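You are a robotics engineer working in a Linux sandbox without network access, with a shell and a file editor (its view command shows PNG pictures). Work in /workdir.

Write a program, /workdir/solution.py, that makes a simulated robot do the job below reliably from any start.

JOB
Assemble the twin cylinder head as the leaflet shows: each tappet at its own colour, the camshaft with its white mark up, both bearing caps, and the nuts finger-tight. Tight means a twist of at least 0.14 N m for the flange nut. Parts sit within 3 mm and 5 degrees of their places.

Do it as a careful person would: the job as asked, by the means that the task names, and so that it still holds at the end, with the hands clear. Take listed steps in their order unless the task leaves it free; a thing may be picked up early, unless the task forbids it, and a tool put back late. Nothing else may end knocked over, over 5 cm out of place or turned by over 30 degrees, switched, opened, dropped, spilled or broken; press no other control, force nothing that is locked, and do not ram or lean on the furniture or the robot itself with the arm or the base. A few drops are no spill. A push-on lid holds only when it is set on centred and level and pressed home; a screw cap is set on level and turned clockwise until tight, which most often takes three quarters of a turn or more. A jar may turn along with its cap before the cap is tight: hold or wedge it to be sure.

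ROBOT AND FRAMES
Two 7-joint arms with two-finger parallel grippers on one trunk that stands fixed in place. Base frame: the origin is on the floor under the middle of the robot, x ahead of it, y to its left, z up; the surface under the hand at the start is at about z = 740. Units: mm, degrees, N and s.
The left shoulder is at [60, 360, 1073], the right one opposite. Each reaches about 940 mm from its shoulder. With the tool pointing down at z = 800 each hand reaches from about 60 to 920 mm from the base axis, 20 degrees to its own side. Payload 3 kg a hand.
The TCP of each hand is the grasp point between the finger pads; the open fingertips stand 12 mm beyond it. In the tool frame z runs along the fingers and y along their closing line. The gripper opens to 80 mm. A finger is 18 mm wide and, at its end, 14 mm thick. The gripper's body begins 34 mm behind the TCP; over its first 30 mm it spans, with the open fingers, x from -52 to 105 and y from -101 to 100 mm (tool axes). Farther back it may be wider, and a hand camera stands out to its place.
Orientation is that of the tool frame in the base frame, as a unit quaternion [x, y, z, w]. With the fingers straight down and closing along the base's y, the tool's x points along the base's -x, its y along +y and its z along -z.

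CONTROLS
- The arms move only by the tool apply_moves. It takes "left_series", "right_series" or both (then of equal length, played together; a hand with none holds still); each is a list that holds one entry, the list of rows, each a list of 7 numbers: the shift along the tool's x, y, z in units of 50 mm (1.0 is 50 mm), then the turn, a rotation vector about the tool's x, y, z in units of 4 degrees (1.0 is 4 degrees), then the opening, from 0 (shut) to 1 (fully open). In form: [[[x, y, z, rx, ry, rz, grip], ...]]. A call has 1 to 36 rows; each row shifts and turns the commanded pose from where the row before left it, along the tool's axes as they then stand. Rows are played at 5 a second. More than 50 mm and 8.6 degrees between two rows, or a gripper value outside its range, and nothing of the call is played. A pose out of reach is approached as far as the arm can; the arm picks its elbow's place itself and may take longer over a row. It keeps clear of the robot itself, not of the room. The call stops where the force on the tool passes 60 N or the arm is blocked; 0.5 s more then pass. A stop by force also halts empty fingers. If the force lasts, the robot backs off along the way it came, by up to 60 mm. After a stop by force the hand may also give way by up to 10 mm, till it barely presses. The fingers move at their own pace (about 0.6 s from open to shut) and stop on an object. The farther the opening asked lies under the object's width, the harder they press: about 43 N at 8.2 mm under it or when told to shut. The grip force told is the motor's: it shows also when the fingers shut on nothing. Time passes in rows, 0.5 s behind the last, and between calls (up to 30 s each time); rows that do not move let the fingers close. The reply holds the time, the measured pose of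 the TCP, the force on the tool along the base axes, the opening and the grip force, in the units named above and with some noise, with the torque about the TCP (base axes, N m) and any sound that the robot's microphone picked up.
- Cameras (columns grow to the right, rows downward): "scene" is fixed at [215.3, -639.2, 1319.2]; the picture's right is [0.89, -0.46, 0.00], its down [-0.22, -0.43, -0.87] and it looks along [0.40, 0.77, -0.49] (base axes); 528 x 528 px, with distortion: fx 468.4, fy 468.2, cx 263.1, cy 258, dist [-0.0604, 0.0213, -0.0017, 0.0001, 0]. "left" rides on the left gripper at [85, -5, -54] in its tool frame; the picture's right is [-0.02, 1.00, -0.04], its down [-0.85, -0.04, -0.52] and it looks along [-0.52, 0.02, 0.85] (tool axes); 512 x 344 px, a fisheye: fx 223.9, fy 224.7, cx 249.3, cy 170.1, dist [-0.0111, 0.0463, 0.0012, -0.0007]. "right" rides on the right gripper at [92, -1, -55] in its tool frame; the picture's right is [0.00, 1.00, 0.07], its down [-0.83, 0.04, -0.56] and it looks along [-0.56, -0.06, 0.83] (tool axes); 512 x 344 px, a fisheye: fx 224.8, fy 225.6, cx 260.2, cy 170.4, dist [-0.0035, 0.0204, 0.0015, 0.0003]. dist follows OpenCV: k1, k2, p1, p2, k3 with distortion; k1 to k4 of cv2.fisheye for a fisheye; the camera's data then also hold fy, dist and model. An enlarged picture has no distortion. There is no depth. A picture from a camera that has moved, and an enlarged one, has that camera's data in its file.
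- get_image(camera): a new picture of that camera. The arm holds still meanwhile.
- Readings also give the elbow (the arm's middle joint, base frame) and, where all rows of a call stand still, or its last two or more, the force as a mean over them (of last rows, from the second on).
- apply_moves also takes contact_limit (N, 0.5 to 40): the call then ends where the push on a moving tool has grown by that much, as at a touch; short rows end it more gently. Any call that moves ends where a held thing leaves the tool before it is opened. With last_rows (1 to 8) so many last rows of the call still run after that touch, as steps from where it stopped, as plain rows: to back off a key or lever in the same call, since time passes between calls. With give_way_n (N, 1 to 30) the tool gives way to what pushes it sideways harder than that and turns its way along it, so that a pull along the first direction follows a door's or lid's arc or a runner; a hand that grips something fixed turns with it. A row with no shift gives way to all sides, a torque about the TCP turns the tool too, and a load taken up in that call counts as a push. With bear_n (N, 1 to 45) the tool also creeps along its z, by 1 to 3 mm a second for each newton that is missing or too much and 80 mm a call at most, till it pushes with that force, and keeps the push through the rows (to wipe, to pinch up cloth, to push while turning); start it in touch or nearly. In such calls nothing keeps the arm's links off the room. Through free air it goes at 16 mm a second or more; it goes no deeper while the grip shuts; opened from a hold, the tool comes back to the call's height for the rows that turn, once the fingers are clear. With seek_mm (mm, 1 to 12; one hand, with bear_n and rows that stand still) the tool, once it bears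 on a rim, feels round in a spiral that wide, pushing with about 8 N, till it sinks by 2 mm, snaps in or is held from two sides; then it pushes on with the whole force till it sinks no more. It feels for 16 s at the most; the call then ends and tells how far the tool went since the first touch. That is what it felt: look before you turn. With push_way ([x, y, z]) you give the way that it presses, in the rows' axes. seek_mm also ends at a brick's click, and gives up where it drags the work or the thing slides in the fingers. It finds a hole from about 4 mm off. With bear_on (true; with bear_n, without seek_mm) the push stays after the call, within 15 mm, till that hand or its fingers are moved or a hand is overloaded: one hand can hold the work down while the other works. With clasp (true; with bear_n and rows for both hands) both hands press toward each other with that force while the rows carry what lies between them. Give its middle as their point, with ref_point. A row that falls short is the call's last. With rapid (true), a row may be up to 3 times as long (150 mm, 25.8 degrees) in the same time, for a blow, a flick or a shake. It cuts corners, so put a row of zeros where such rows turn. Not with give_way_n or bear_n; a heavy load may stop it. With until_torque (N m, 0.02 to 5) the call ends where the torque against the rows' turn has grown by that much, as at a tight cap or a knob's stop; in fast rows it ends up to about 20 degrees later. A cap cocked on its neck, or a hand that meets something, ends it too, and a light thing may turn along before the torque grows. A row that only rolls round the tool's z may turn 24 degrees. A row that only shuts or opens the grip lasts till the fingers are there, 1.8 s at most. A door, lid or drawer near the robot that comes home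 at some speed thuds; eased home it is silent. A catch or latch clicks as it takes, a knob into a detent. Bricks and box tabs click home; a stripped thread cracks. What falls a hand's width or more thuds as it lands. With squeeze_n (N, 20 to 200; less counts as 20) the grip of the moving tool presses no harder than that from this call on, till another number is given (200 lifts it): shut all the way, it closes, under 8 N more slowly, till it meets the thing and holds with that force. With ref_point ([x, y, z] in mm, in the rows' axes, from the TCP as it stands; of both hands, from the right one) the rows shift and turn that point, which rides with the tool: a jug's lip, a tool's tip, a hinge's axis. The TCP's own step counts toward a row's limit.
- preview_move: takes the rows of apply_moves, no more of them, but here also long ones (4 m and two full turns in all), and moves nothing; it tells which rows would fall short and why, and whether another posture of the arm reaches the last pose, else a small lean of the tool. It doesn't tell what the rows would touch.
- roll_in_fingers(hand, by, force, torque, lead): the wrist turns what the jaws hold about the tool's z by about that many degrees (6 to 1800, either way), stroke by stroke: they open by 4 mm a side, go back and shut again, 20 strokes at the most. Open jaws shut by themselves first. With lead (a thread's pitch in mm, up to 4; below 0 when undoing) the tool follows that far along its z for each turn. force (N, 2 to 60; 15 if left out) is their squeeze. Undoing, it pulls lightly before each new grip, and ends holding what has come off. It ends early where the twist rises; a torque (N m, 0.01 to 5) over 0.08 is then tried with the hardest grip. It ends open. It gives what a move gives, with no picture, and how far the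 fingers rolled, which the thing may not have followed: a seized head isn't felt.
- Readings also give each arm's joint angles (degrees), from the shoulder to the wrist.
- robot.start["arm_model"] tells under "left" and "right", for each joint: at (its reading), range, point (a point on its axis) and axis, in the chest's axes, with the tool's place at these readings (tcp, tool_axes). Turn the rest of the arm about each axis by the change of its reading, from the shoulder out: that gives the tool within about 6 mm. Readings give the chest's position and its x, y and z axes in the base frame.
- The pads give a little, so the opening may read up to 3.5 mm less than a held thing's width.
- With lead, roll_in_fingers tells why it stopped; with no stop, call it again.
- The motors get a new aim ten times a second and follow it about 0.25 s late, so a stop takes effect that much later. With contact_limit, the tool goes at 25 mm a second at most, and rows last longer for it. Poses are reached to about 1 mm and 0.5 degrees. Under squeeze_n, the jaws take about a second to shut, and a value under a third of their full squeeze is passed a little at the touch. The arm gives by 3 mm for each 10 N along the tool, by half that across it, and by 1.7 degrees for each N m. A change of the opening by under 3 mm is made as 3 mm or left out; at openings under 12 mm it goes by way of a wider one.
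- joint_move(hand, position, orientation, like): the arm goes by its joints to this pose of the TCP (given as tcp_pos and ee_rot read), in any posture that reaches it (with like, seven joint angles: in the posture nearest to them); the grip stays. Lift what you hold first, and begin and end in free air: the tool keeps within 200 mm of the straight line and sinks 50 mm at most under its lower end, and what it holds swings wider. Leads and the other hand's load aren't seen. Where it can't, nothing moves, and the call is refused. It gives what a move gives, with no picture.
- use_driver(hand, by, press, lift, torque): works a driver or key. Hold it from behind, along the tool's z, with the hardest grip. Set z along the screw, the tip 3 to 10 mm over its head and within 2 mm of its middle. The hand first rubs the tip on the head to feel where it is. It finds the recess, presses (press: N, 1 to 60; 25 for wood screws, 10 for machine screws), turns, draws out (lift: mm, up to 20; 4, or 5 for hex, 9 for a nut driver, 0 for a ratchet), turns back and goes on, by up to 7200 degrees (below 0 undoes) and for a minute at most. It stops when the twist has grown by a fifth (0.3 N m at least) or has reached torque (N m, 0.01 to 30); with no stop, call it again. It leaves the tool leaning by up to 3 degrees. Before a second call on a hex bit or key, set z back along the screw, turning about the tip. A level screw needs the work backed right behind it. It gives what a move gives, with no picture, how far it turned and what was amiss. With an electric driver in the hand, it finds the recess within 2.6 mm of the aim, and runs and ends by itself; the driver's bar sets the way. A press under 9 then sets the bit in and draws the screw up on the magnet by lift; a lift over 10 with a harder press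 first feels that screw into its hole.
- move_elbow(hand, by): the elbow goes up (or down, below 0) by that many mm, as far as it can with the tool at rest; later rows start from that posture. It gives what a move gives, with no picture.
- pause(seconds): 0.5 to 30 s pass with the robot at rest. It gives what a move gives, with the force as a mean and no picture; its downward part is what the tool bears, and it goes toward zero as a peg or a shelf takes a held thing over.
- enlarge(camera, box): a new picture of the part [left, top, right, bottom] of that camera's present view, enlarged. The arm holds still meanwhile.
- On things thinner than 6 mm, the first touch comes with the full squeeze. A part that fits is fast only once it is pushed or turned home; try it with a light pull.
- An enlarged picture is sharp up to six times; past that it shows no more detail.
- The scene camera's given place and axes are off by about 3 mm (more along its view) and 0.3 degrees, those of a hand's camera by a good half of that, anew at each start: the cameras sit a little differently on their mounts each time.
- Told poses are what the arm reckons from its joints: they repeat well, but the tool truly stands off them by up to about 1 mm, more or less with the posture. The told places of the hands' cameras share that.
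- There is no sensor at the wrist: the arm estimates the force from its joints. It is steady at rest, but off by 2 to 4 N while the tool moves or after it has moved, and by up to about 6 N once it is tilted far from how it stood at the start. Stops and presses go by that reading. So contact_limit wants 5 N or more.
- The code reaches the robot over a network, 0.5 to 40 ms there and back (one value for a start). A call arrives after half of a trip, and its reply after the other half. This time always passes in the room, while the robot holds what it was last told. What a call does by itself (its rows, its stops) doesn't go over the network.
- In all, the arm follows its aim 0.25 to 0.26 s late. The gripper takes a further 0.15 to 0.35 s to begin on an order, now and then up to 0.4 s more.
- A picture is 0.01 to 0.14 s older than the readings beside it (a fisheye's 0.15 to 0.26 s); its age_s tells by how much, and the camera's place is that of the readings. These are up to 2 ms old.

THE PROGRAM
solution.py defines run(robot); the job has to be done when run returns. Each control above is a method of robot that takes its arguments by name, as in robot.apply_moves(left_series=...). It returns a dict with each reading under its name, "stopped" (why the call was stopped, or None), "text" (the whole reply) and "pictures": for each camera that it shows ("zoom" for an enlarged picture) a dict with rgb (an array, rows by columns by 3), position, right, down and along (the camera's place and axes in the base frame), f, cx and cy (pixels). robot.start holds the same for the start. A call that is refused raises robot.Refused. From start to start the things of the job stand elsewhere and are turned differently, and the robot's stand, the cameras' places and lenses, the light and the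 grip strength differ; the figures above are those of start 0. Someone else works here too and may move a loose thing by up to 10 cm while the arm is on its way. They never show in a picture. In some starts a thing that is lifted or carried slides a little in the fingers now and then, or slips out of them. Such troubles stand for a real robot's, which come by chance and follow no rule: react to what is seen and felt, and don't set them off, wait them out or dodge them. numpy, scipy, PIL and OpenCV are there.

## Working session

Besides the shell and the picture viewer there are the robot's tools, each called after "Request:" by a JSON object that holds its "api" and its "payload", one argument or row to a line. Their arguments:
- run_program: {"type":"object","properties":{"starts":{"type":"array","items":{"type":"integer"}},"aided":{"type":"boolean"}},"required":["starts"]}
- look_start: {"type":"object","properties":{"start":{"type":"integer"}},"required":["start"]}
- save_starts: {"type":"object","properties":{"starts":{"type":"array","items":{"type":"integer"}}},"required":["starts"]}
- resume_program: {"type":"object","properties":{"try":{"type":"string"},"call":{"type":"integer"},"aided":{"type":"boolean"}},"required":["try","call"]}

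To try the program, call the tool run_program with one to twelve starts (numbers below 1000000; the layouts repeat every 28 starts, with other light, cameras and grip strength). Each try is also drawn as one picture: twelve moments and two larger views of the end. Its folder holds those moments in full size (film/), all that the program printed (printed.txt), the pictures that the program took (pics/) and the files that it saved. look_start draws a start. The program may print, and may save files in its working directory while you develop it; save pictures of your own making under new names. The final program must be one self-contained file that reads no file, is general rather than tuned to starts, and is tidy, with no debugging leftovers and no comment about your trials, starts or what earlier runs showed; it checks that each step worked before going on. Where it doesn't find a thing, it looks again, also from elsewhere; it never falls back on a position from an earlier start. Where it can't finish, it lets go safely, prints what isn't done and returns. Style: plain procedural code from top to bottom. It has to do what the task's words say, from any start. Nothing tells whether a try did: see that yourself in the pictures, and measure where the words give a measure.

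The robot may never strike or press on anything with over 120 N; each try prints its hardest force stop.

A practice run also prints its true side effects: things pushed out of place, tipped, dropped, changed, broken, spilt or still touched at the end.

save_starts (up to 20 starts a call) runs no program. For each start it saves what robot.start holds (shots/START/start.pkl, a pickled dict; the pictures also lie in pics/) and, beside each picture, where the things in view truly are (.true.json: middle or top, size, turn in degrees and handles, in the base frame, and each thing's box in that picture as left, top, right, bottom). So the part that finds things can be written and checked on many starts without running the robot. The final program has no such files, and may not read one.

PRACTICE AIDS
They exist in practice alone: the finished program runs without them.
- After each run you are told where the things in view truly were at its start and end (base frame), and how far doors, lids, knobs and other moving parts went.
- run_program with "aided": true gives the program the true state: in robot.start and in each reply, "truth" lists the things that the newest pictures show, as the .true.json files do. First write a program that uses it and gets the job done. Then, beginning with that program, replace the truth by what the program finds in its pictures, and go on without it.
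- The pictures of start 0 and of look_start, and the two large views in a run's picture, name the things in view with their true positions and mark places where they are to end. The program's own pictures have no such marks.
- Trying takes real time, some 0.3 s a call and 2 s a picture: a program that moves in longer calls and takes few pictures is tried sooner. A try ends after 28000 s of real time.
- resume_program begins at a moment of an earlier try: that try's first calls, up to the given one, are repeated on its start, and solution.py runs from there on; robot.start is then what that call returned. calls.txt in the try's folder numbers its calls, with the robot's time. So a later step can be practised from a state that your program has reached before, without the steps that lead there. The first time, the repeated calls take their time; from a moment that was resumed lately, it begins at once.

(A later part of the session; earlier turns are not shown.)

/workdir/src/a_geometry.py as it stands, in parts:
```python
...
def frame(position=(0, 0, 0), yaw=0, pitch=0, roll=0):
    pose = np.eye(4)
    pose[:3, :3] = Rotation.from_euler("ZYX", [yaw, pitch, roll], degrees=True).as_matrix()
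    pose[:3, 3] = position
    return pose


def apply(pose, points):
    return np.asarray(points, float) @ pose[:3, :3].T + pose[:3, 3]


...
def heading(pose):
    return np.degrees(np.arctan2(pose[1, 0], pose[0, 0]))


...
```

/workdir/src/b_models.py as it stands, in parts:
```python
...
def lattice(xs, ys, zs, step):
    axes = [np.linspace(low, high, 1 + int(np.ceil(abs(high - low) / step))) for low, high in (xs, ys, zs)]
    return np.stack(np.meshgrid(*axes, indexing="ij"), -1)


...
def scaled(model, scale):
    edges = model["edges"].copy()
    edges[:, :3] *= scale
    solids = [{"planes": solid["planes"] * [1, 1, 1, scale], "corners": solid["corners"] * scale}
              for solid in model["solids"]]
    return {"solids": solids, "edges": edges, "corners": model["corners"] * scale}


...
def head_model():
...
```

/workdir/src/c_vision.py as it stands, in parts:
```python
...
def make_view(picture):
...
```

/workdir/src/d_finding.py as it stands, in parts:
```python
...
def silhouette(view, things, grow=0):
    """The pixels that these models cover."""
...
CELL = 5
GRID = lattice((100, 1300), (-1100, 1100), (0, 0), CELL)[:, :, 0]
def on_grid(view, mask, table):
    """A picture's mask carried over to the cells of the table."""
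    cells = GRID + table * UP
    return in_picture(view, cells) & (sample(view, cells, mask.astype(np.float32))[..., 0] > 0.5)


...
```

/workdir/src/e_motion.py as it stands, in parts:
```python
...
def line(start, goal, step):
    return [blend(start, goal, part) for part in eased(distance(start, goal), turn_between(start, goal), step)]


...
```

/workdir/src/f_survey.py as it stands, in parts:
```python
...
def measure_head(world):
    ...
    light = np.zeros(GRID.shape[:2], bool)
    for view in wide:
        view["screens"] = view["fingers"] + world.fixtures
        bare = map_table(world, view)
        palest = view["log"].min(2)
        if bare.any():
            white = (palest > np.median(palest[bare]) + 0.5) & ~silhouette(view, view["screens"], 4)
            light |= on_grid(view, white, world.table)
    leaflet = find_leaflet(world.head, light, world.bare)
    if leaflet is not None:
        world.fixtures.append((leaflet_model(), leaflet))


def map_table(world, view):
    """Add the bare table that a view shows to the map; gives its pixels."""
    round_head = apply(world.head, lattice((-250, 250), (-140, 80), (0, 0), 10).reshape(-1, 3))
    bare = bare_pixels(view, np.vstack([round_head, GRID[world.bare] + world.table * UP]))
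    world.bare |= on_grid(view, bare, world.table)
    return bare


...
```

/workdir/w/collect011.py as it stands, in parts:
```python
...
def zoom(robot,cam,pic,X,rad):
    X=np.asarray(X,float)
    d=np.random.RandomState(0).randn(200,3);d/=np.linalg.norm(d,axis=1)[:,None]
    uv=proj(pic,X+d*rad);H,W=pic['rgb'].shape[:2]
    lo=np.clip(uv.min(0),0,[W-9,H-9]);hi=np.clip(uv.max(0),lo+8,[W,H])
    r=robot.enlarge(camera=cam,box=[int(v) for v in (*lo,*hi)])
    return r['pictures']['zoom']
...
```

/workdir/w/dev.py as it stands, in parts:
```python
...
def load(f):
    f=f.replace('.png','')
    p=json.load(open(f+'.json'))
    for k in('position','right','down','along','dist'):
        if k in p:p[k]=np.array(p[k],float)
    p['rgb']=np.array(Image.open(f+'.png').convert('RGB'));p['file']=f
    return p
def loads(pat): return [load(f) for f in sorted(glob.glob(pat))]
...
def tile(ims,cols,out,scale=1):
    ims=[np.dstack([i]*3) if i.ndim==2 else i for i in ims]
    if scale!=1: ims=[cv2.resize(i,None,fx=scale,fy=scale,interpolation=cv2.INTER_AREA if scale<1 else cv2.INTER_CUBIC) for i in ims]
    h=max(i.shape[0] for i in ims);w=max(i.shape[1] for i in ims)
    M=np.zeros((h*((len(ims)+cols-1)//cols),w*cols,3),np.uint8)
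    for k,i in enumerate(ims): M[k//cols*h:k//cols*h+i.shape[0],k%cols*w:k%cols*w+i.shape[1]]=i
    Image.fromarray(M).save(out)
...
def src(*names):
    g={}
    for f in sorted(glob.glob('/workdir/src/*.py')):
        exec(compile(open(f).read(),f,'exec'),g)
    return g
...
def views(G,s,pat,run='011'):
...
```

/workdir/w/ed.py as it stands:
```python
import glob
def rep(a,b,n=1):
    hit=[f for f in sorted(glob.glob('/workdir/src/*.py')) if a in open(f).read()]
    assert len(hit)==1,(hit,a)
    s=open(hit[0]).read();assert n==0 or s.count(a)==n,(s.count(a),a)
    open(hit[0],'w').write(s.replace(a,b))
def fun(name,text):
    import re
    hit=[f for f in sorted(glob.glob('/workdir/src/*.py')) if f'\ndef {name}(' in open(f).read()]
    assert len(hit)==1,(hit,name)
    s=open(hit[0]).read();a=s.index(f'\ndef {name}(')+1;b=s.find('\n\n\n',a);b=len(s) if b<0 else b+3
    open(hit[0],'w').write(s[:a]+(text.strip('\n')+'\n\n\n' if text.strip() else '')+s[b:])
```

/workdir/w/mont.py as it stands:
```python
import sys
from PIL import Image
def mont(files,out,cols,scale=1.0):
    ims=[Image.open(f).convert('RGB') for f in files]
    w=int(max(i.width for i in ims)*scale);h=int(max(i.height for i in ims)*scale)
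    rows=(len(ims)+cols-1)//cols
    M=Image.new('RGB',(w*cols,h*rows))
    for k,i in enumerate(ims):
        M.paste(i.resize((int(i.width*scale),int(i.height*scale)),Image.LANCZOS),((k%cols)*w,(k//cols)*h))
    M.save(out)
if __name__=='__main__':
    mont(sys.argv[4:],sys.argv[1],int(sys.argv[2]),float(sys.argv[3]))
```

View /workdir/start0/pics/000_scene.png

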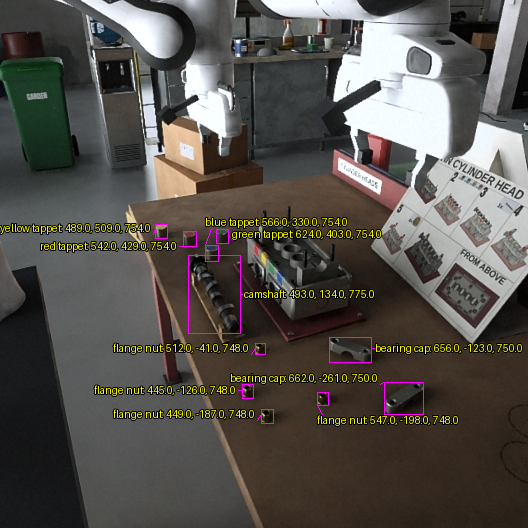

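```bash
cd /workdir && ls runs runs/013_start4 | head -120 && cat runs/013_start4/debug.txt | cut -c1-200
```

```text
runs:
002_start1
003_start1
005_start2
005_start4
006_start1
007_start1
008_start1
009_start1
010_start1
011_start0
011_start1
011_start10
011_start11
011_start2
011_start3
011_start4
011_start5
011_start6
011_start7
011_start8
011_start9
012_start0
012_start1
012_start2
012_start3
012_start4
012_start5
013_start13
013_start4

runs/013_start4:
bare.png
calls.txt
debug.txt
film
film.png
o0002.jpg
o0004.jpg
o0008.jpg
o0018.jpg
o0019.jpg
o0022.jpg
o0023.jpg
o0026.jpg
o0027.jpg
o0030.jpg
o0031.jpg
o0032.jpg
o0033.jpg
o0034.jpg
o0035.jpg
o0036.jpg
o0037.jpg
o0038.jpg
o0039.jpg
o0040.jpg
o0043.jpg
o0044.jpg
o0045.jpg
o0046.jpg
o0047.jpg
o0048.jpg
o0049.jpg
o0052.jpg
o0053.jpg
o0054.jpg
o0055.jpg
o0056.jpg
o0057.jpg
o0058.jpg
o0059.jpg
o0060.jpg
o0063.jpg
o0064.jpg
o0065.jpg
pics
printed.txt
solution.py
world.pkl
   4     2  measure_head 
   4     2    go_and_see  [ 490.  130. 1160.] [560. 130. 740.]
   5     2      can_follow left (P([ 558.3  134.2 1094.8] y-0.0 t168.0)) -> True 
   6     6        travel  right P([ 329.8 -519.9 1122.7] y-0.0 t180.0) -> True 
   7     7      travel  left P([ 558.3  134.2 1094.8] y-0.0 t168.0) -> True 
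   7     7    <go_and_see -> left 
   8     7    find_head   740.00 -> (P([515.3 -46.4 742.7] y-94.6 t0.0),0.60) 
   8     7    go_and_see  [ 467.11  109.01 1162.67] [591.59  23.27 742.67] (right)
   9     7          preview: right hand would fall short: row 8, 9, 10 (row 8: the arm would meet the other arm; short by 76.0 mm and 2.0 degrees; no clear posture reaches the last pose from here)
   9     7      can_follow right (P([ 553.4   72.9 1108.7] y-20.0 t180.0)) -> False 
  10     7          preview: right hand would fall short: row 8, 9, 10 (row 8: the arm would meet the other arm; short by 36.0 mm and 2.0 degrees; no clear posture reaches the last pose from here; it 
  10     7      can_follow right (P([ 525.8   54.1 1090.5] y-40.0 t168.0)) -> False 
  11     7          preview: right hand would fall short: row 8 (row 8: the arm would meet the other arm; short by 3.0 mm and 0.0 degrees; another posture of the arm reaches the last pose)
  11     7      can_follow right (P([ 476.7   29.3 1090.5] y-80.0 t168.0)) -> False 
  12     7          preview: right hand would fall short: row 7, 8, 9 (row 7: the arm would meet the other arm; short by 117.0 mm and 3.0 degrees; no clear posture reaches the last pose from here)
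  12     7      can_follow right (P([ 556.4  136.9 1108.7] y20.0 t180.0)) -> False 
  13     7          preview: right hand would fall short: row 8, 9, 10 (row 8: the arm would meet the other arm; short by 68.0 mm and 2.0 degrees; no clear posture reaches the last pose from here; it 
  13     7      can_follow right (P([ 525.2   83.2 1075.4] y-20.0 t156.0)) -> False 
  14     7          preview: right hand would fall short: row 7, 8, 9, 10 (row 7: the arm would meet the other arm; short by 20.0 mm and 0.0 degrees; no clear posture reaches the last pose from here; 
  14     7      can_follow right (P([ 517.1   91.6 1108.7] y20.0 t180.0)) -> False 
  15     7      can_follow right (P([ 495.1   51.9 1075.4] y-60.0 t156.0)) -> True 
  16    13        travel  left P([ 329.8  520.1 1122.7] y-0.0 t180.0) -> True 
  17    20      travel  right P([ 495.1   51.9 1075.4] y-60.0 t156.0) -> True 
  17    20    <go_and_see -> right 
  19    20    go_and_see  [ 444.33 -181.37 1176.9 ] [ 576.48 -118.96  756.9 ] (right)
  20    20      can_follow right (P([ 533.6 -153.5 1123. ] y20.0 t180.0)) -> True 
  21    26      travel  right P([ 533.6 -153.5 1123. ] y20.0 t180.0) -> True 
  21    26    <go_and_see -> right 
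  23    26    go_and_see  [ 557.58  -51.55 1157.  ] [588.1  -54.06 737.  ] (right)
  24    26      can_follow right (P([ 631.5  -83.1 1084.8] y-20.0 t168.0)) -> True 
  25    30      travel  right P([ 631.5  -83.1 1084.8] y-20.0 t168.0) -> True 
  25    30    <go_and_see -> right 
  27    30    find_leaflet P([517.  -48.2 736.8] y-94.7 t0.0) arr arr -> P([ 717.1 -206.1  736.8] y-102.7 t0.0) 
  27    30  <measure_head -> None [4.1s]
  27    30  survey 
  27    30    go_and_see  [ 387.42  -37.5  1156.77] [387.42 -37.5  736.77]
  28    30      can_follow right (P([ 445.6  -63.3 1069.5] y-20.0 t156.0)) -> True 
  29    35      travel  right P([ 445.6  -63.3 1069.5] y-20.0 t156.0) -> True 
  29    35    <go_and_see -> right 
  30    35    find_long_thing   [348.56 -13.14 764.77] 70 -> (P([337.5 -33.3 766.4] y-94.5 t0.0),0.51) 
  31    35    fit_camshaft  P([337.5 -33.3 766.4] y-94.5 t0.0) () -> (P([337.2 -33.4 769. ] y-94.7 t0.7),0.57) [1.8s]
  32    35    find_long_thing   [337.16 -33.41 736.77] 100 -> (P([336.9 -33.4 736.4] y85.3 t0.0),0.75) 
  33    35    identify   [441.34 181.26 736.77] 30 -> (tappet,P([439.7 172.7 750.6] y0.1 t0.3)) 
  34    35    identify   [398.89  50.15 736.77] 30 -> (tappet,P([398.8  46.7 750.5] y-0.0 t0.1)) 
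  35    35    identify   [525.22 158.06 736.77] 30 -> (tappet,P([510.7 169.3 750.3] y0.4 t0.2)) 
  36    35    identify   [368.79 -72.25 736.77] 30 -> (tappet,P([343.8 -77.5 752. ] y-4.5 t91.3)) 
  37    35    identify   [ 415.51 -248.67  736.77] 30 -> (nut,P([ 413.  -251.5  743.9] y27.2 t0.1)) 
  38    35    identify   [461.09 159.31 736.77] 30 -> (tappet,P([439.7 172.6 750.2] y0.5 t0.1)) 
  39    35    identify   [ 361.23 -139.63  736.77] 30 -> (cap,P([ 363.1 -105.2  746.9] y175.3 t89.7)) 
  40    35    identify   [370.44 -49.85 736.77] 30 -> (tappet,P([347.5 -33.3 752. ] y-4.6 t91.4)) 
  40    35    go_and_see  [ 469.42  226.66 1156.77] [469.42 226.66 736.77]
  41    35      can_follow right (P([ 497.4  169.5 1069.5] y-60.0 t156.0)) -> True 
  42    46      travel  right P([ 497.4  169.5 1069.5] y-60.0 t156.0) -> True 
  42    46    <go_and_see -> right 
  44    46    identify   [462.93 307.71 736.77] 30 -> (tappet,P([446.5 315.3 750.4] y-0.0 t0.2)) 
  45    46    identify   [382.39  67.81 736.77] 30 -> (tappet,P([398.8  47.9 750.1] y0.0 t0.2)) 
  46    46    identify   [378.18  13.73 736.77] 30 -> (tappet,P([399.   47.8 750. ] y0.3 t0.2)) 
  47    46    identify   [464.19 166.35 736.77] 30 -> (tappet,P([440.2 174.  750.1] y-0.0 t0.1)) 
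  48    46    identify   [425.51  48.18 736.77] 30 -> (tappet,P([399.   47.9 750.1] y-0.5 t0.2)) 
  49    46    identify   [536.95 164.38 736.77] 30 -> (tappet,P([511.3 170.6 750.2] y-0.0 t0.0)) 
  49    46    go_and_see  [ 425.02 -311.52 1156.77] [ 425.02 -311.52  736.77]
  50    46      can_follow right (P([ 453.  -368.6 1069.5] y-60.0 t156.0)) -> True 
  51    56      travel  right P([ 453.  -368.6 1069.5] y-60.0 t156.0) -> True 
  51    56    <go_and_see -> right 
  53    56    identify   [ 592.45 -335.7   736.77] 30 -> (cap,P([ 578.6 -307.2  745. ] y167.1 t0.5)) 
  54    56    identify   [ 341.18 -306.91  736.77] 30 -> (nut,P([ 332.1 -304.2  744. ] y30.1 t0.3)) 
  55    56    identify   [ 487.78 -329.63  736.77] 30 -> (cap,P([ 455.3 -312.9  745.6] y60.8 t0.1)) 
  56    56    identify   [ 436.71 -301.28  736.77] 30 -> (nut,P([ 430.5 -298.8  743.9] y47.8 t0.1)) 
  57    56    identify   [ 605.77 -295.71  736.77] 30 -> (cap,P([ 578.5 -307.2  745. ] y167.0 t0.5)) 
  58    56    identify   [ 429.07 -259.78  736.77] 30 -> (nut,P([ 413.1 -253.   743.9] y75.6 t0.2)) 
  59    56    identify   [ 362.99 -151.29  736.77] 30 -> None 
  60    56    identify   [ 327.8  -156.08  736.77] 30 -> None 
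  60    56    go_and_see  [ 590.23 -254.91 1156.77] [ 590.23 -254.91  736.77]
  61    56      can_follow right (P([ 618.2 -312.  1069.5] y-60.0 t156.0)) -> True 
  62    63      travel  right P([ 618.2 -312.  1069.5] y-60.0 t156.0) -> True 
  62    63    <go_and_see -> right 
  64    63    identify   [ 633.28 -164.37  736.77] 30 -> (cap,P([ 648.2 -156.7  745.5] y12.3 t0.6)) 
  65    63    identify   [ 493.49 -327.9   736.77] 30 -> (nut,P([ 483.3 -327.4  743.9] y29.1 t0.0)) 
  65    63  <survey -> None [18.3s]
  65    63  head P([517.  -48.2 736.8] y-94.7 t0.0) 1.0214251029947046 ['P([ 717.1 -206.1  736.8] y-102.7 t0.0)', 'P([336.9 -33.4 736.4] y85.3 t0.0)']
  65    63  {camshaft P([337.2 -33.4 769. ] y-94.7 t0.7) None False} [   0.1 -176.6   31.6]
  65    63  {tappet P([439.7 172.7 750.6] y0.1 t0.3) blue False} [-209.3  -93.2   13.5]
  65    63  {tappet P([398.8  46.7 750.5] y-0.0 t0.1) yellow False} [ -83.1 -123.    13.5]
  65    63  {tappet P([510.7 169.3 750.3] y0.4 t0.2) green False} [-211.7  -23.6   13.3]
  65    63  {nut P([ 413.  -251.5  743.9] y27.2 t0.1) None False} [206.7 -85.1   6.9]
  65    63  {cap P([ 363.1 -105.2  746.9] y175.3 t89.7) None False} [  68.  -145.5   10. ]
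  65    63  {tappet P([446.5 315.3 750.4] y-0.0 t0.2) red False} [-349.   -98.    13.3]
  65    63  {cap P([ 578.6 -307.2  745. ] y167.1 t0.5) None False} [247.8  80.9   8. ]
  65    63  {nut P([ 332.1 -304.2  744. ] y30.1 t0.3) None False} [ 264.7 -159.8    7. ]
  65    63  {nut P([ 430.5 -298.8  743.9] y47.8 t0.1) None False} [251.5 -64.2   7. ]
  65    63  {nut P([ 483.3 -327.4  743.9] y29.1 t0.0) None False} [275.2 -10.4   7. ]
```

```bash
cd /workdir && cat w/t12.py w/t13.py; cat shots/0/pics/000_scene.true.json 2>/dev/null | head -c 2500; ls shots
```

```text
from refine import *
import time
HP=pickle.load(open('w/head.pkl','rb'))
M0=dict(tappet=tappet_model(),nut=nut_model(),cap=cap_model());R={k:[] for k in M0};ims=[];t0=time.time()
for s in HP:
    sc=HP[s][2,2];M={k:scaled(m,sc) for k,m in M0.items()};H=HP[s]
    for v in views(G,s,'far'):
        k=v['tag'].split()[-1]
        if k=='camshaft':continue
        v['screens'].append((head_model(),H))
        t=min(truth0(s),key=lambda t:np.linalg.norm(np.array(t['centre'])-v['X']))
        G['DEBUG']=D=[0]
        r=identify(M,v,np.r_[np.array(v['X'][:2])+[7,-6],H[2,3]],20)
        D=sorted(D[1:],key=lambda d:-d[3]);good=[d for d in D if d[0]==k and d[1]<10][0];bad=[d for d in D if (d[0]!=k or d[1]>10) and d[4]][0]
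        ok=r and r[0]==k and r[1][2,2]>.9 and np.linalg.norm(r[1][:3,3]-v['X'])<5
        if not ok or bad[3]>.8*good[3]:
            print(s,v['tag'],ok,good,bad);ims.append(draw(G,v,[(M[r[0]],r[1])] if r else []))
        if ok:R[k].append([good[2],good[3],bad[2],bad[3],*(r[1][:3,3]-v['X']),wrap(heading(r[1])-t['yaw']-30*(k=='nut'),60 if k=='nut' else 180)])
for k in R:print(k,len(R[k]),'\n',np.percentile(R[k],[0,50,100],axis=0))
print(time.time()-t0)
if ims:tile(ims[:12],4,'w/m.png',.7)
from refine import *
import time
HP=pickle.load(open('w/head.pkl','rb'));ims=[]
for s in HP:
    sc=HP[s][2,2];H=HP[s]@np.diag([1/sc]*3+[1]);tab=H[2,3];HM=scaled(head_model(),sc);CM=scaled(camshaft_model(),sc);RM=scaled(rest_model(),sc)
    V=sorted(views(G,s,'surveyz'),key=lambda v:abs(v['pose'][1,3]-H[1,3]));T=truth0(s);t0=time.time()
    for v in V:v['screens'].append((HM,H))
    cam=[t for t in T if t['name']=='camshaft'][0]
    L=apply(inverse(H),GRID+tab*UP);known=(abs(L[...,0])<260)&(L[...,1]<60)&(L[...,1]>-150)
    b=bare_pixels(V[0],GRID[known]+tab*UP)
    R=[find_long_thing(CM,V[0],p,70) for p in large_spots(V[0],odd_pixels(V[0],b),tab+28)];C,q=max(R,key=lambda r:r[1]);q=np.array([r[1] for r in R]);t1=time.time()
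    Z=views(G,s,'far cam');C2,q2=fit_camshaft(CM,C,Z+V[1:2]);t2=time.time()
    for v in V+Z:v['screens'].append((CM,C2))
    R=[find_long_thing(RM,Z[0],np.r_[C2[:2,3],tab],100)]
    Rp,q3=max(R,key=lambda r:r[1])
    print(s,q,round(q2,2),apply(C2,(-14*sc,0,0))-cam['centre'],Rotation.from_matrix(C2[:3,:3]).as_euler('ZYX',degrees=True),cam['yaw'],'rest',np.array([r[1] for r in R]),apply(inverse(H),Rp[:3,3]),np.diff([t0,t1,t2,time.time()]))
    L=apply(inverse(H),GRID+tab*UP);known=(abs(L[...,0])<260)&(L[...,1]<60)&(L[...,1]>-150)
    for v in V[:2]:
        v['screens'].append((RM,Rp))
        b=bare_pixels(v,GRID[known]+tab*UP);known|=on_grid(v,b,tab)
        im=v['rgb'].copy();im[b]=im[b]*.6+(0,40,80)
        for p in small_spots(v,odd_pixels(v,b),tab):cv2.circle(im,tuple(project(v,p+10*UP).astype(int)),10,(0,255,0))
        ims.append(im[::-1,::-1][20:420])
tile(ims,6,'w/m.png',.62)
{"time_s": 0.0, "things": [{"name": "red tappet", "centre": [542.0, 429.0, 754.0], "size": [31.0, 31.0, 27.0], "yaw": 46.0, "tilt": 0, "foot_top_z": [740.0, 767.0], "box": [183, 231, 196, 246]}, {"name": "yellow tappet", "centre": [489.0, 509.0, 754.0], "size": [31.0, 31.0, 27.0], "yaw": -53.0, "tilt": 0, "foot_top_z": [740.0, 767.0], "box": [155, 224, 167, 238]}, {"name": "green tappet", "centre": [624.0, 403.0, 754.0], "size": [31.0, 31.0, 27.0], "yaw": 122.0, "tilt": 0, "foot_top_z": [740.0, 767.0], "box": [216, 229, 228, 243]}, {"name": "blue tappet", "centre": [566.0, 330.0, 754.0], "size": [31.0, 31.0, 27.0], "yaw": -146.0, "tilt": 0, "foot_top_z": [740.0, 767.0], "box": [205, 245, 218, 261]}, {"name": "camshaft", "centre": [493.0, 134.0, 775.0], "size": [263.0, 44.0, 44.0], "yaw": -95.0, "tilt": 0, "foot_top_z": [753.0, 797.0], "box": [188, 255, 240, 333]}, {"name": "bearing cap", "centre":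 [656.0, -123.0, 750.0], "size": [21.0, 79.0, 19.0], "yaw": -148.0, "tilt": 0, "foot_top_z": [740.0, 759.0], "box": [329, 337, 371, 362]}, {"name": "bearing cap", "centre": [662.0, -261.0, 750.0], "size": [21.0, 79.0, 19.0], "yaw": 98.0, "tilt": 0, "foot_top_z": [740.0, 759.0], "box": [384, 382, 423, 414]}, {"name": "flange nut", "centre": [445.0, -126.0, 748.0], "size": [18.0, 18.0, 15.0], "yaw": -157.0, "tilt": 0, "foot_top_z": [740.0, 755.0], "box": [242, 384, 253, 398]}, {"name": "flange nut", "centre": [449.0, -187.0, 748.0], "size": [18.0, 18.0, 15.0], "yaw": 12.0, "tilt": 0, "foot_top_z": [740.0, 755.0], "box": [261, 409, 273, 423]}, {"name": "flange nut", "centre": [512.0, -41.0, 748.0], "size": [18.0, 18.0, 15.0], "yaw": 15.0, "tilt": 0, "foot_top_z": [740.0, 755.0], "box": [255, 343, 265, 354]}, {"name": "flange nut", "centre": [547.0, -198.0, 748.0], "size": [18.0, 18.0, 15.0], "yaw": 101.0, "tilt": 0, "foot_top_z": [740.0, 755.0], "box": [317, 392, 328, 405]}]}0
1
10
11
12
13
2
28
29
3
30
31
32
33
34
35
36
37
38
39
4
40
41
5
56
57
58
59
6
60
61
7
8
9
```

```bash
cd /workdir && rm -f w/m.png && python3 w/mont.py w/m.png 3 0.8 runs/013_start4/o00{30,36,39,40,55,53}.jpg && python3 -c "
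from PIL import Image;print(Image.open('w/m.png').size)"; grep -n "identify" runs/013_start13/debug.txt | cut -c1-160
```

```text
(1227, 818)
32:  27    27    identify   [480.78 293.12 747.05] 30 -> (tappet,P([483.8 286.9 759.6] y0.6 t0.5)) 
33:  28    27    identify   [ 467.91 -114.14  747.05] 30 -> (nut,P([471.8 -80.6 753.5] y29.7 t0.3)) 
34:  29    27    identify   [ 598.66 -112.56  747.05] 30 -> (nut,P([ 591.8 -116.   753.4] y36.7 t0.2)) 
35:  30    27    identify   [509.59 280.22 747.05] 30 -> (tappet,P([483.7 286.9 759.2] y0.1 t0.2)) 
36:  31    27    identify   [488.77 -77.22 747.05] 30 -> None 
37:  32    27    identify   [544.42 -16.3  747.05] 30 -> (cap,P([542.2  15.8 756.4] y0.6 t89.7)) 
42:  36    40    identify   [569.6  330.96 747.05] 30 -> (tappet,P([571.6 331.8 759.3] y0.0 t0.2)) 
43:  37    40    identify   [558.12 512.46 747.05] 30 -> (tappet,P([538.6 518.9 759.4] y-0.9 t0.4)) 
44:  38    40    identify   [509.76 287.74 747.05] 30 -> (tappet,P([483.4 287.4 759.1] y-0.2 t0.5)) 
45:  39    40    identify   [596.62 330.3  747.05] 30 -> (tappet,P([571.6 332.  759.5] y0.0 t0.1)) 
46:  40    40    identify   [686.67 326.53 747.05] 30 -> (tappet,P([665.8 327.3 759.5] y-0.0 t0.3)) 
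52:  45    52    identify   [ 780.88 -269.12  747.05] 30 -> (cap,P([ 765.2 -287.6  754.7] y177.8 t0.3)) 
53:  46    52    identify   [ 470.5  -118.47  747.05] 30 -> (nut,P([ 459.4 -115.5  753.6] y33.9 t0.3)) 
54:  47    52    identify   [ 632.52 -360.13  747.05] 30 -> (nut,P([ 631.4 -362.4  753.5] y32.1 t0.3)) 
```

View /workdir/w/m.png

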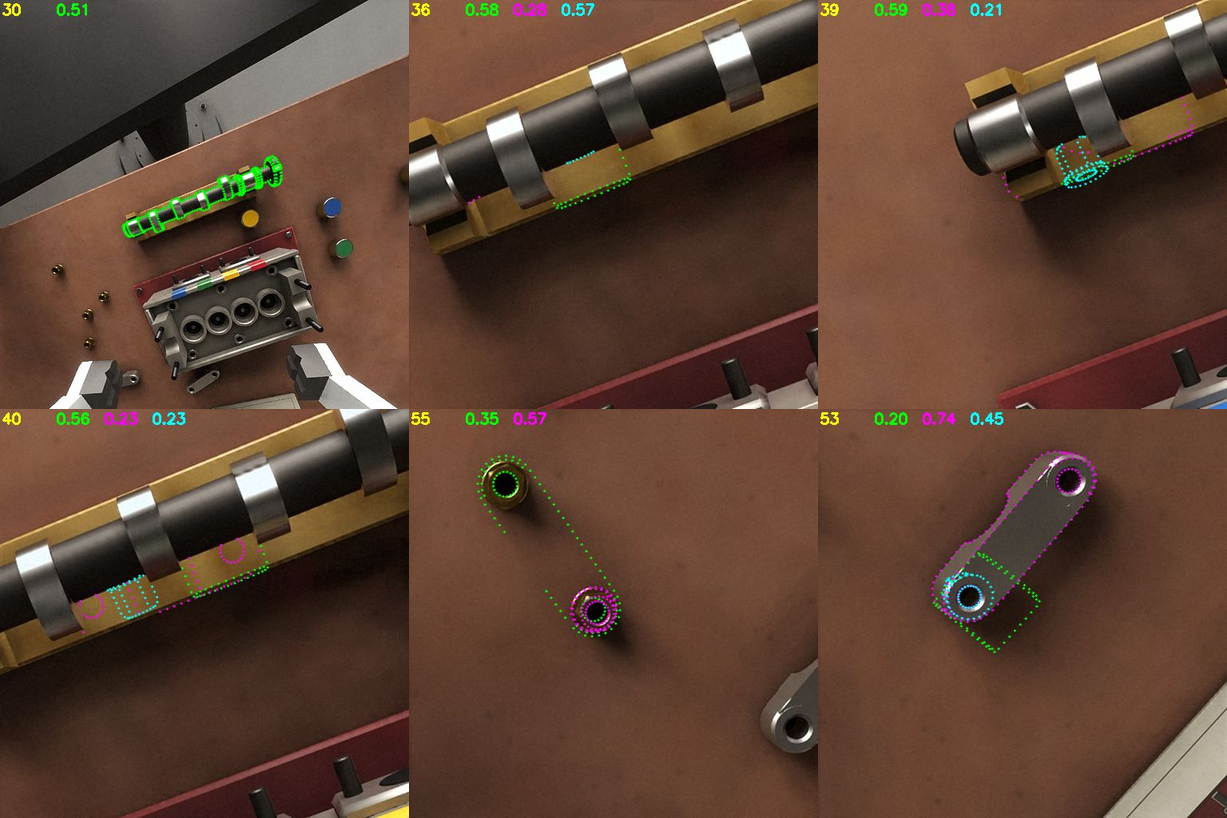

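```bash
cd /workdir && sed -n 1,24p runs/013_start13/debug.txt | cut -c1-150 | grep -v "can_follow\|<go"; ls runs/013_start13/pics | head -30 | tr '\n' ' '; grep -h "roll_in\|rolled" runs/010_start1/printed.txt runs/009_start1/printed.txt | cut -c1-420 | head -12; python3 - <<'E'
import json,glob
for f in sorted(glob.glob('shots/*/pics/000_scene.true.json')):
    t=[(x['name'],x['tilt']) for x in json.load(open(f))['things'] if x.get('tilt',0)>1]
    if t: print(f,t)
E
rm -f w/m.png; python3 w/mont.py w/m.png 3 0.8 $(ls runs/013_start13/o00*.jpg | sed -n '5p;7p;9p')
```

```text
   4     2  measure_head 
   4     2    go_and_see  [ 490.  130. 1160.] [560. 130. 740.]
   6     7        travel  right P([ 330.1 -520.1 1123.1] y-0.0 t180.0) -> True 
   7    10      travel  left P([ 568.2  127.1 1092.3] y-0.0 t168.0) -> True 
   8    10    find_head   740.00 -> (P([691.2  81.4 750.4] y-89.4 t0.0),0.57) 
   8    10    go_and_see  [ 634.38  219.16 1170.36] [755.04 151.3  750.36] (left)
  10    13      travel  left P([ 718.5  185.5 1120.3] y-20.0 t180.0) -> True 
  12    13    go_and_see  [ 638.75  -59.47 1165.99] [759.24  11.83 745.99] (left)
  14    18      travel  left P([ 686.5   17.5 1116. ] y60.0 t180.0) -> True 
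  16    18    go_and_see  [ 730.71   81.6  1166.71] [758.63  81.84 746.71] (left)
  18    22      travel  left P([ 744.4  142.6 1084.2] y80.0 t156.0) -> True 
  20    22    find_leaflet P([693.7  81.2 747. ] y-89.4 t0.0) arr arr -> P([1142.5  -73.5  747. ] y-85.4 t0.0) 
  20    22  <measure_head -> None [3.9s]
  20    22  survey 
  20    22    go_and_see  [ 563.71   79.96 1167.05] [563.71  79.96 747.05]
000_left.json 000_left.png 000_right.json 000_right.png 000_scene.json 000_scene.png 002_zoom.json 002_zoom.png 004_zoom.json 004_zoom.png 009_zoom.json 009_zoom.png 013_zoom.json 013_zoom.png 014_zoom.json 014_zoom.png 018_zoom.json 018_zoom.png 019_zoom.json 019_zoom.png 022_zoom.json 022_zoom.png 023_zoom.json 023_zoom.png 027_zoom.json 027_zoom.png 028_zoom.json 028_zoom.png 029_zoom.json 029_zoom.png {'by': -200, 'lead': 1.25, 'torque': 0.5} 432.2 ['fingers rolled: -200.0', 'strokes: 2'] [681.2, 33.0, 884.2] 23.7 -161.1 []
{'by': 400, 'lead': 1.25, 'torque': 0.1} 453.0 ['fingers rolled: 139.0', 'strokes: 3', 'stopped: the twist at the wrist rose to the torque asked for'] [682.4, 34.4, 883.2] 21.7 -111.3 []
{'by': 400, 'lead': 1.25, 'torque': 0.15} 492.6 ['fingers rolled: 107.0', 'strokes: 4', 'stopped: the twist at the wrist rose to the torque asked for'] [681.0, 33.1, 883.1] 23.9 6.4 []
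{'by': 400, 'lead': 1.25, 'torque': 0.2} 539.0 ['fingers rolled: 139.0', 'strokes: 6', 'stopped: the twist at the wrist rose to the torque asked for'] [681.8, 34.1, 884.0] 23.8 1.1 []
{'by': 400, 'lead': 1.25, 'torque': 0.25} 585.1 ['fingers rolled: 400.0', 'strokes: 5'] [682.2, 34.9, 882.8] 24.1 7.6 []
{'by': 400, 'lead': 1.25, 'torque': 0.3} 620.3 ['fingers rolled: 400.0', 'strokes: 3'] [682.9, 33.8, 884.4] 23.9 62.1 []
{'by': 400, 'lead': 1.25, 'torque': 0.4} 654.8 ['fingers rolled: 400.0', 'strokes: 4'] [682.1, 34.5, 883.6] 24.1 62.0 []
{'by': 400, 'lead': 1.25, 'torque': 0.6} 688.4 ['fingers rolled: 400.0', 'strokes: 4'] [681.1, 34.9, 883.0] 24.1 61.8 []
{'by': 400, 'lead': 1.25, 'torque': 1.0} 722.1 ['fingers rolled: 400.0', 'strokes: 4'] [681.3, 34.7, 884.0] 23.9 61.0 []
0.1 439.6 the twist at the wrist rose to the torque asked for ['chest axes: [[1.0, 0.0, 0.0], [0.0, 1.0, 0.0], [0.0, 0.0, 1.0]]', 'fingers rolled: 1.0', 'strokes: 2', 'stopped: the twist at the wrist rose to the torque asked for'] ['stopped', 'text', 'time_s', 'chest position', 'chest axes', 'fingers rolled', 'strokes', 'truth', 'pictures']
0.2 460.9 None ['chest position: [-0.0, 0.0, 1073.1]', 'chest axes: [[1.0, 0.0, 0.0], [0.0, 1.0, 0.0], [0.0, 0.0, 1.0]]', 'fingers rolled: 180.0', 'strokes: 3'] ['stopped', 'text', 'time_s', 'chest position', 'chest axes', 'fingers rolled', 'strokes', 'truth', 'pictures']
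0.3 480.7 None ['chest position: [-0.0, 0.0, 1073.1]', 'chest axes: [[1.0, 0.0, 0.0], [0.0, 1.0, 0.0], [0.0, 0.0, 1.0]]', 'fingers rolled: 180.0', 'strokes: 3'] ['stopped', 'text', 'time_s', 'chest position', 'chest axes', 'fingers rolled', 'strokes', 'truth', 'pictures']
shots/2/pics/000_scene.true.json [('camshaft', 9)]
shots/30/pics/000_scene.true.json [('camshaft', 6)]
shots/58/pics/000_scene.true.json [('camshaft', 8)]
```

View /workdir/w/m.png

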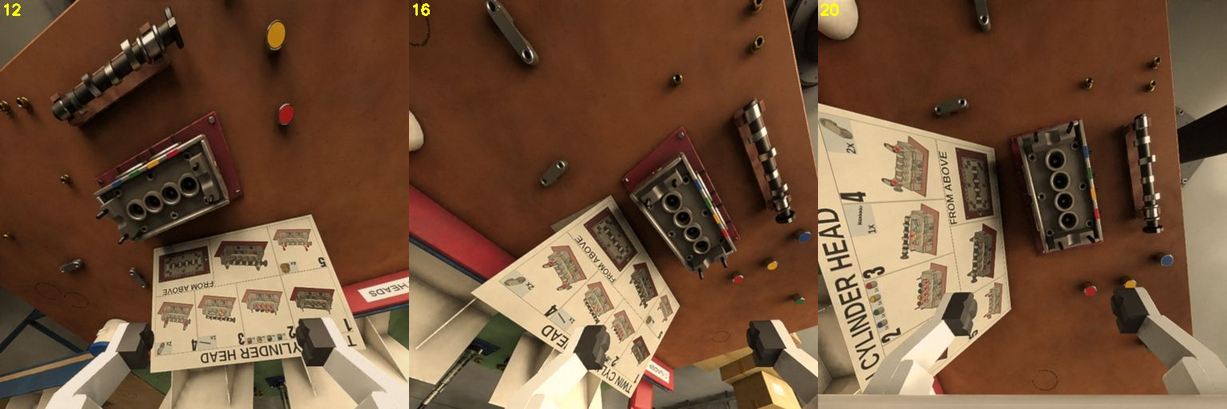

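```bash
cd /workdir && cat > w/e1.py <<'E'
import sys;sys.path.insert(0,'w')
from ed import *
fun('find_leaflet','''
def find_leaflet(head, light):
    """The middle of the leaflet's foot: a long line behind the head where the white begins."""
    points = lattice((-550, 550), (60, 450), (0, 0), CELL)[:, :, 0]
    best, leaflet = 0.2, None
    for yaw in range(-40, 41, 2):
        pose = head @ frame(yaw=yaw)
        cells = (apply(pose, points) - GRID[0, 0])[..., :2] / CELL
        white = ndimage.map_coordinates(light * 1.0, np.moveaxis(cells, 2, 0), order=1)
        lines = ndimage.uniform_filter1d(ndimage.uniform_filter1d(white, 85, 0, mode="constant"), 15, 0)
        before = np.cumsum(lines, 1)
        match = (before[:, 6:] - 2.5 * before[:, :-6]) / 6
        i, j = np.unravel_index(match.argmax(), match.shape)
        if match[i, j] > best:
            best, leaflet = match[i, j], pose @ frame(points[i, j])
    return leaflet
''')
rep("find_leaflet(world.head, light, world.bare)","find_leaflet(world.head, light & ~world.bare)")
E
python3 w/e1.py; cat > w/t14.py <<'E'
from dev import *
import pickle,os
from types import SimpleNamespace
G=src();globals().update(G)
HP=pickle.load(open('w/head.pkl','rb'));ims=[]
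TR={3:(970,-18,-96),4:(808,-228,-102),5:(848,-157,-83),8:(833,115,-100),11:(809,333,-74),12:(928,51,-88),13:(934,138,-99)}
def go(s,H,sc,V):
    w=SimpleNamespace(head=H,table=H[2,3],bare=np.zeros(GRID.shape[:2],bool));light=np.zeros_like(w.bare)
    for v in V:
        v['screens'].append((scaled(head_model(),sc),H))
        bare=map_table(w,v);p=v['log'].min(2)
        if bare.any():light|=on_grid(v,(p>np.median(p[bare])+.5)&~silhouette(v,v['screens'],4),w.table)
    L=find_leaflet(H,light&~w.bare)
    print(s,None if L is None else (apply(L,(0,95,0)).round(),round(heading(L))),TR.get(s))
    im=np.dstack([light*255,light*255,w.bare*200]).astype(np.uint8)
    if L is not None:
        a,b=[tuple(((apply(L,(x,0,0))-GRID[0,0])[1::-1]/CELL).astype(int).tolist()) for x in(-245,245)];cv2.line(im,a,b,(255,0,0),1)
    ims.append(im[::-1,::-1][:,70:370])
for s in HP:
    sc=HP[s][2,2];H=HP[s]@np.diag([1/sc]*3+[1]);go(s,H,sc,sorted(views(G,s,'surveyz'),key=lambda v:abs(v['pose'][1,3]-H[1,3]))[:3])
for s in(4,13):
    w=pickle.load(open(f'runs/013_start{s}/world.pkl','rb'));P=loads(f'runs/013_start{s}/pics/*zoom.png');V=[]
    for p,c in zip(P[4:9:2],w.bare_head):
        v=make_view(p);v['screens']=list(c['fingers']);V.append(v)
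    go(s,w.head,w.scale,V)
tile(ims,5,'w/m.png',.8)
E
rm -f w/m.png; cd /workdir && PYTHONPATH=w python3 w/t14.py
```

```text
Traceback (most recent call last):
  File "/workdir/w/t14.py", line 1, in <module>
    from dev import *
  File "/workdir/w/dev.py", line 1, in <module>
    import json,glob,numpy as np,cv2,sys
ModuleNotFoundError: No module named 'cv2'
```

View /workdir/w/m.png

```text
The path /workdir/w/m.png does not exist. Please provide a valid path.
```

```bash
cd /workdir && python3 w/t14.py
```

```text
0 (array([1001.,  -31.,  739.]), -101) None
1 (array([964., 195., 733.]), -81) None
2 (array([ 934., -141.,  739.]), -92) None
3 (array([974., -20., 746.]), -98) (970, -18, -96)
4 (array([ 805., -225.,  737.]), -103) (808, -228, -102)
5 (array([ 842., -163.,  732.]), -83) (848, -157, -83)
6 (array([ 876., -550.,  739.]), -109) None
7 (array([1034., -230.,  730.]), -59) None
8 (array([830., 121., 741.]), -99) (833, 115, -100)
9 (array([992., 280., 735.]), -89) None
10 (array([937., 283., 731.]), -68) None
11 (array([883., 504., 735.]), -115) (809, 333, -74)
4 (array([ 805., -226.,  737.]), -103) (808, -228, -102)
13 (array([933., 148., 747.]), -99) (934, 138, -99)
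```

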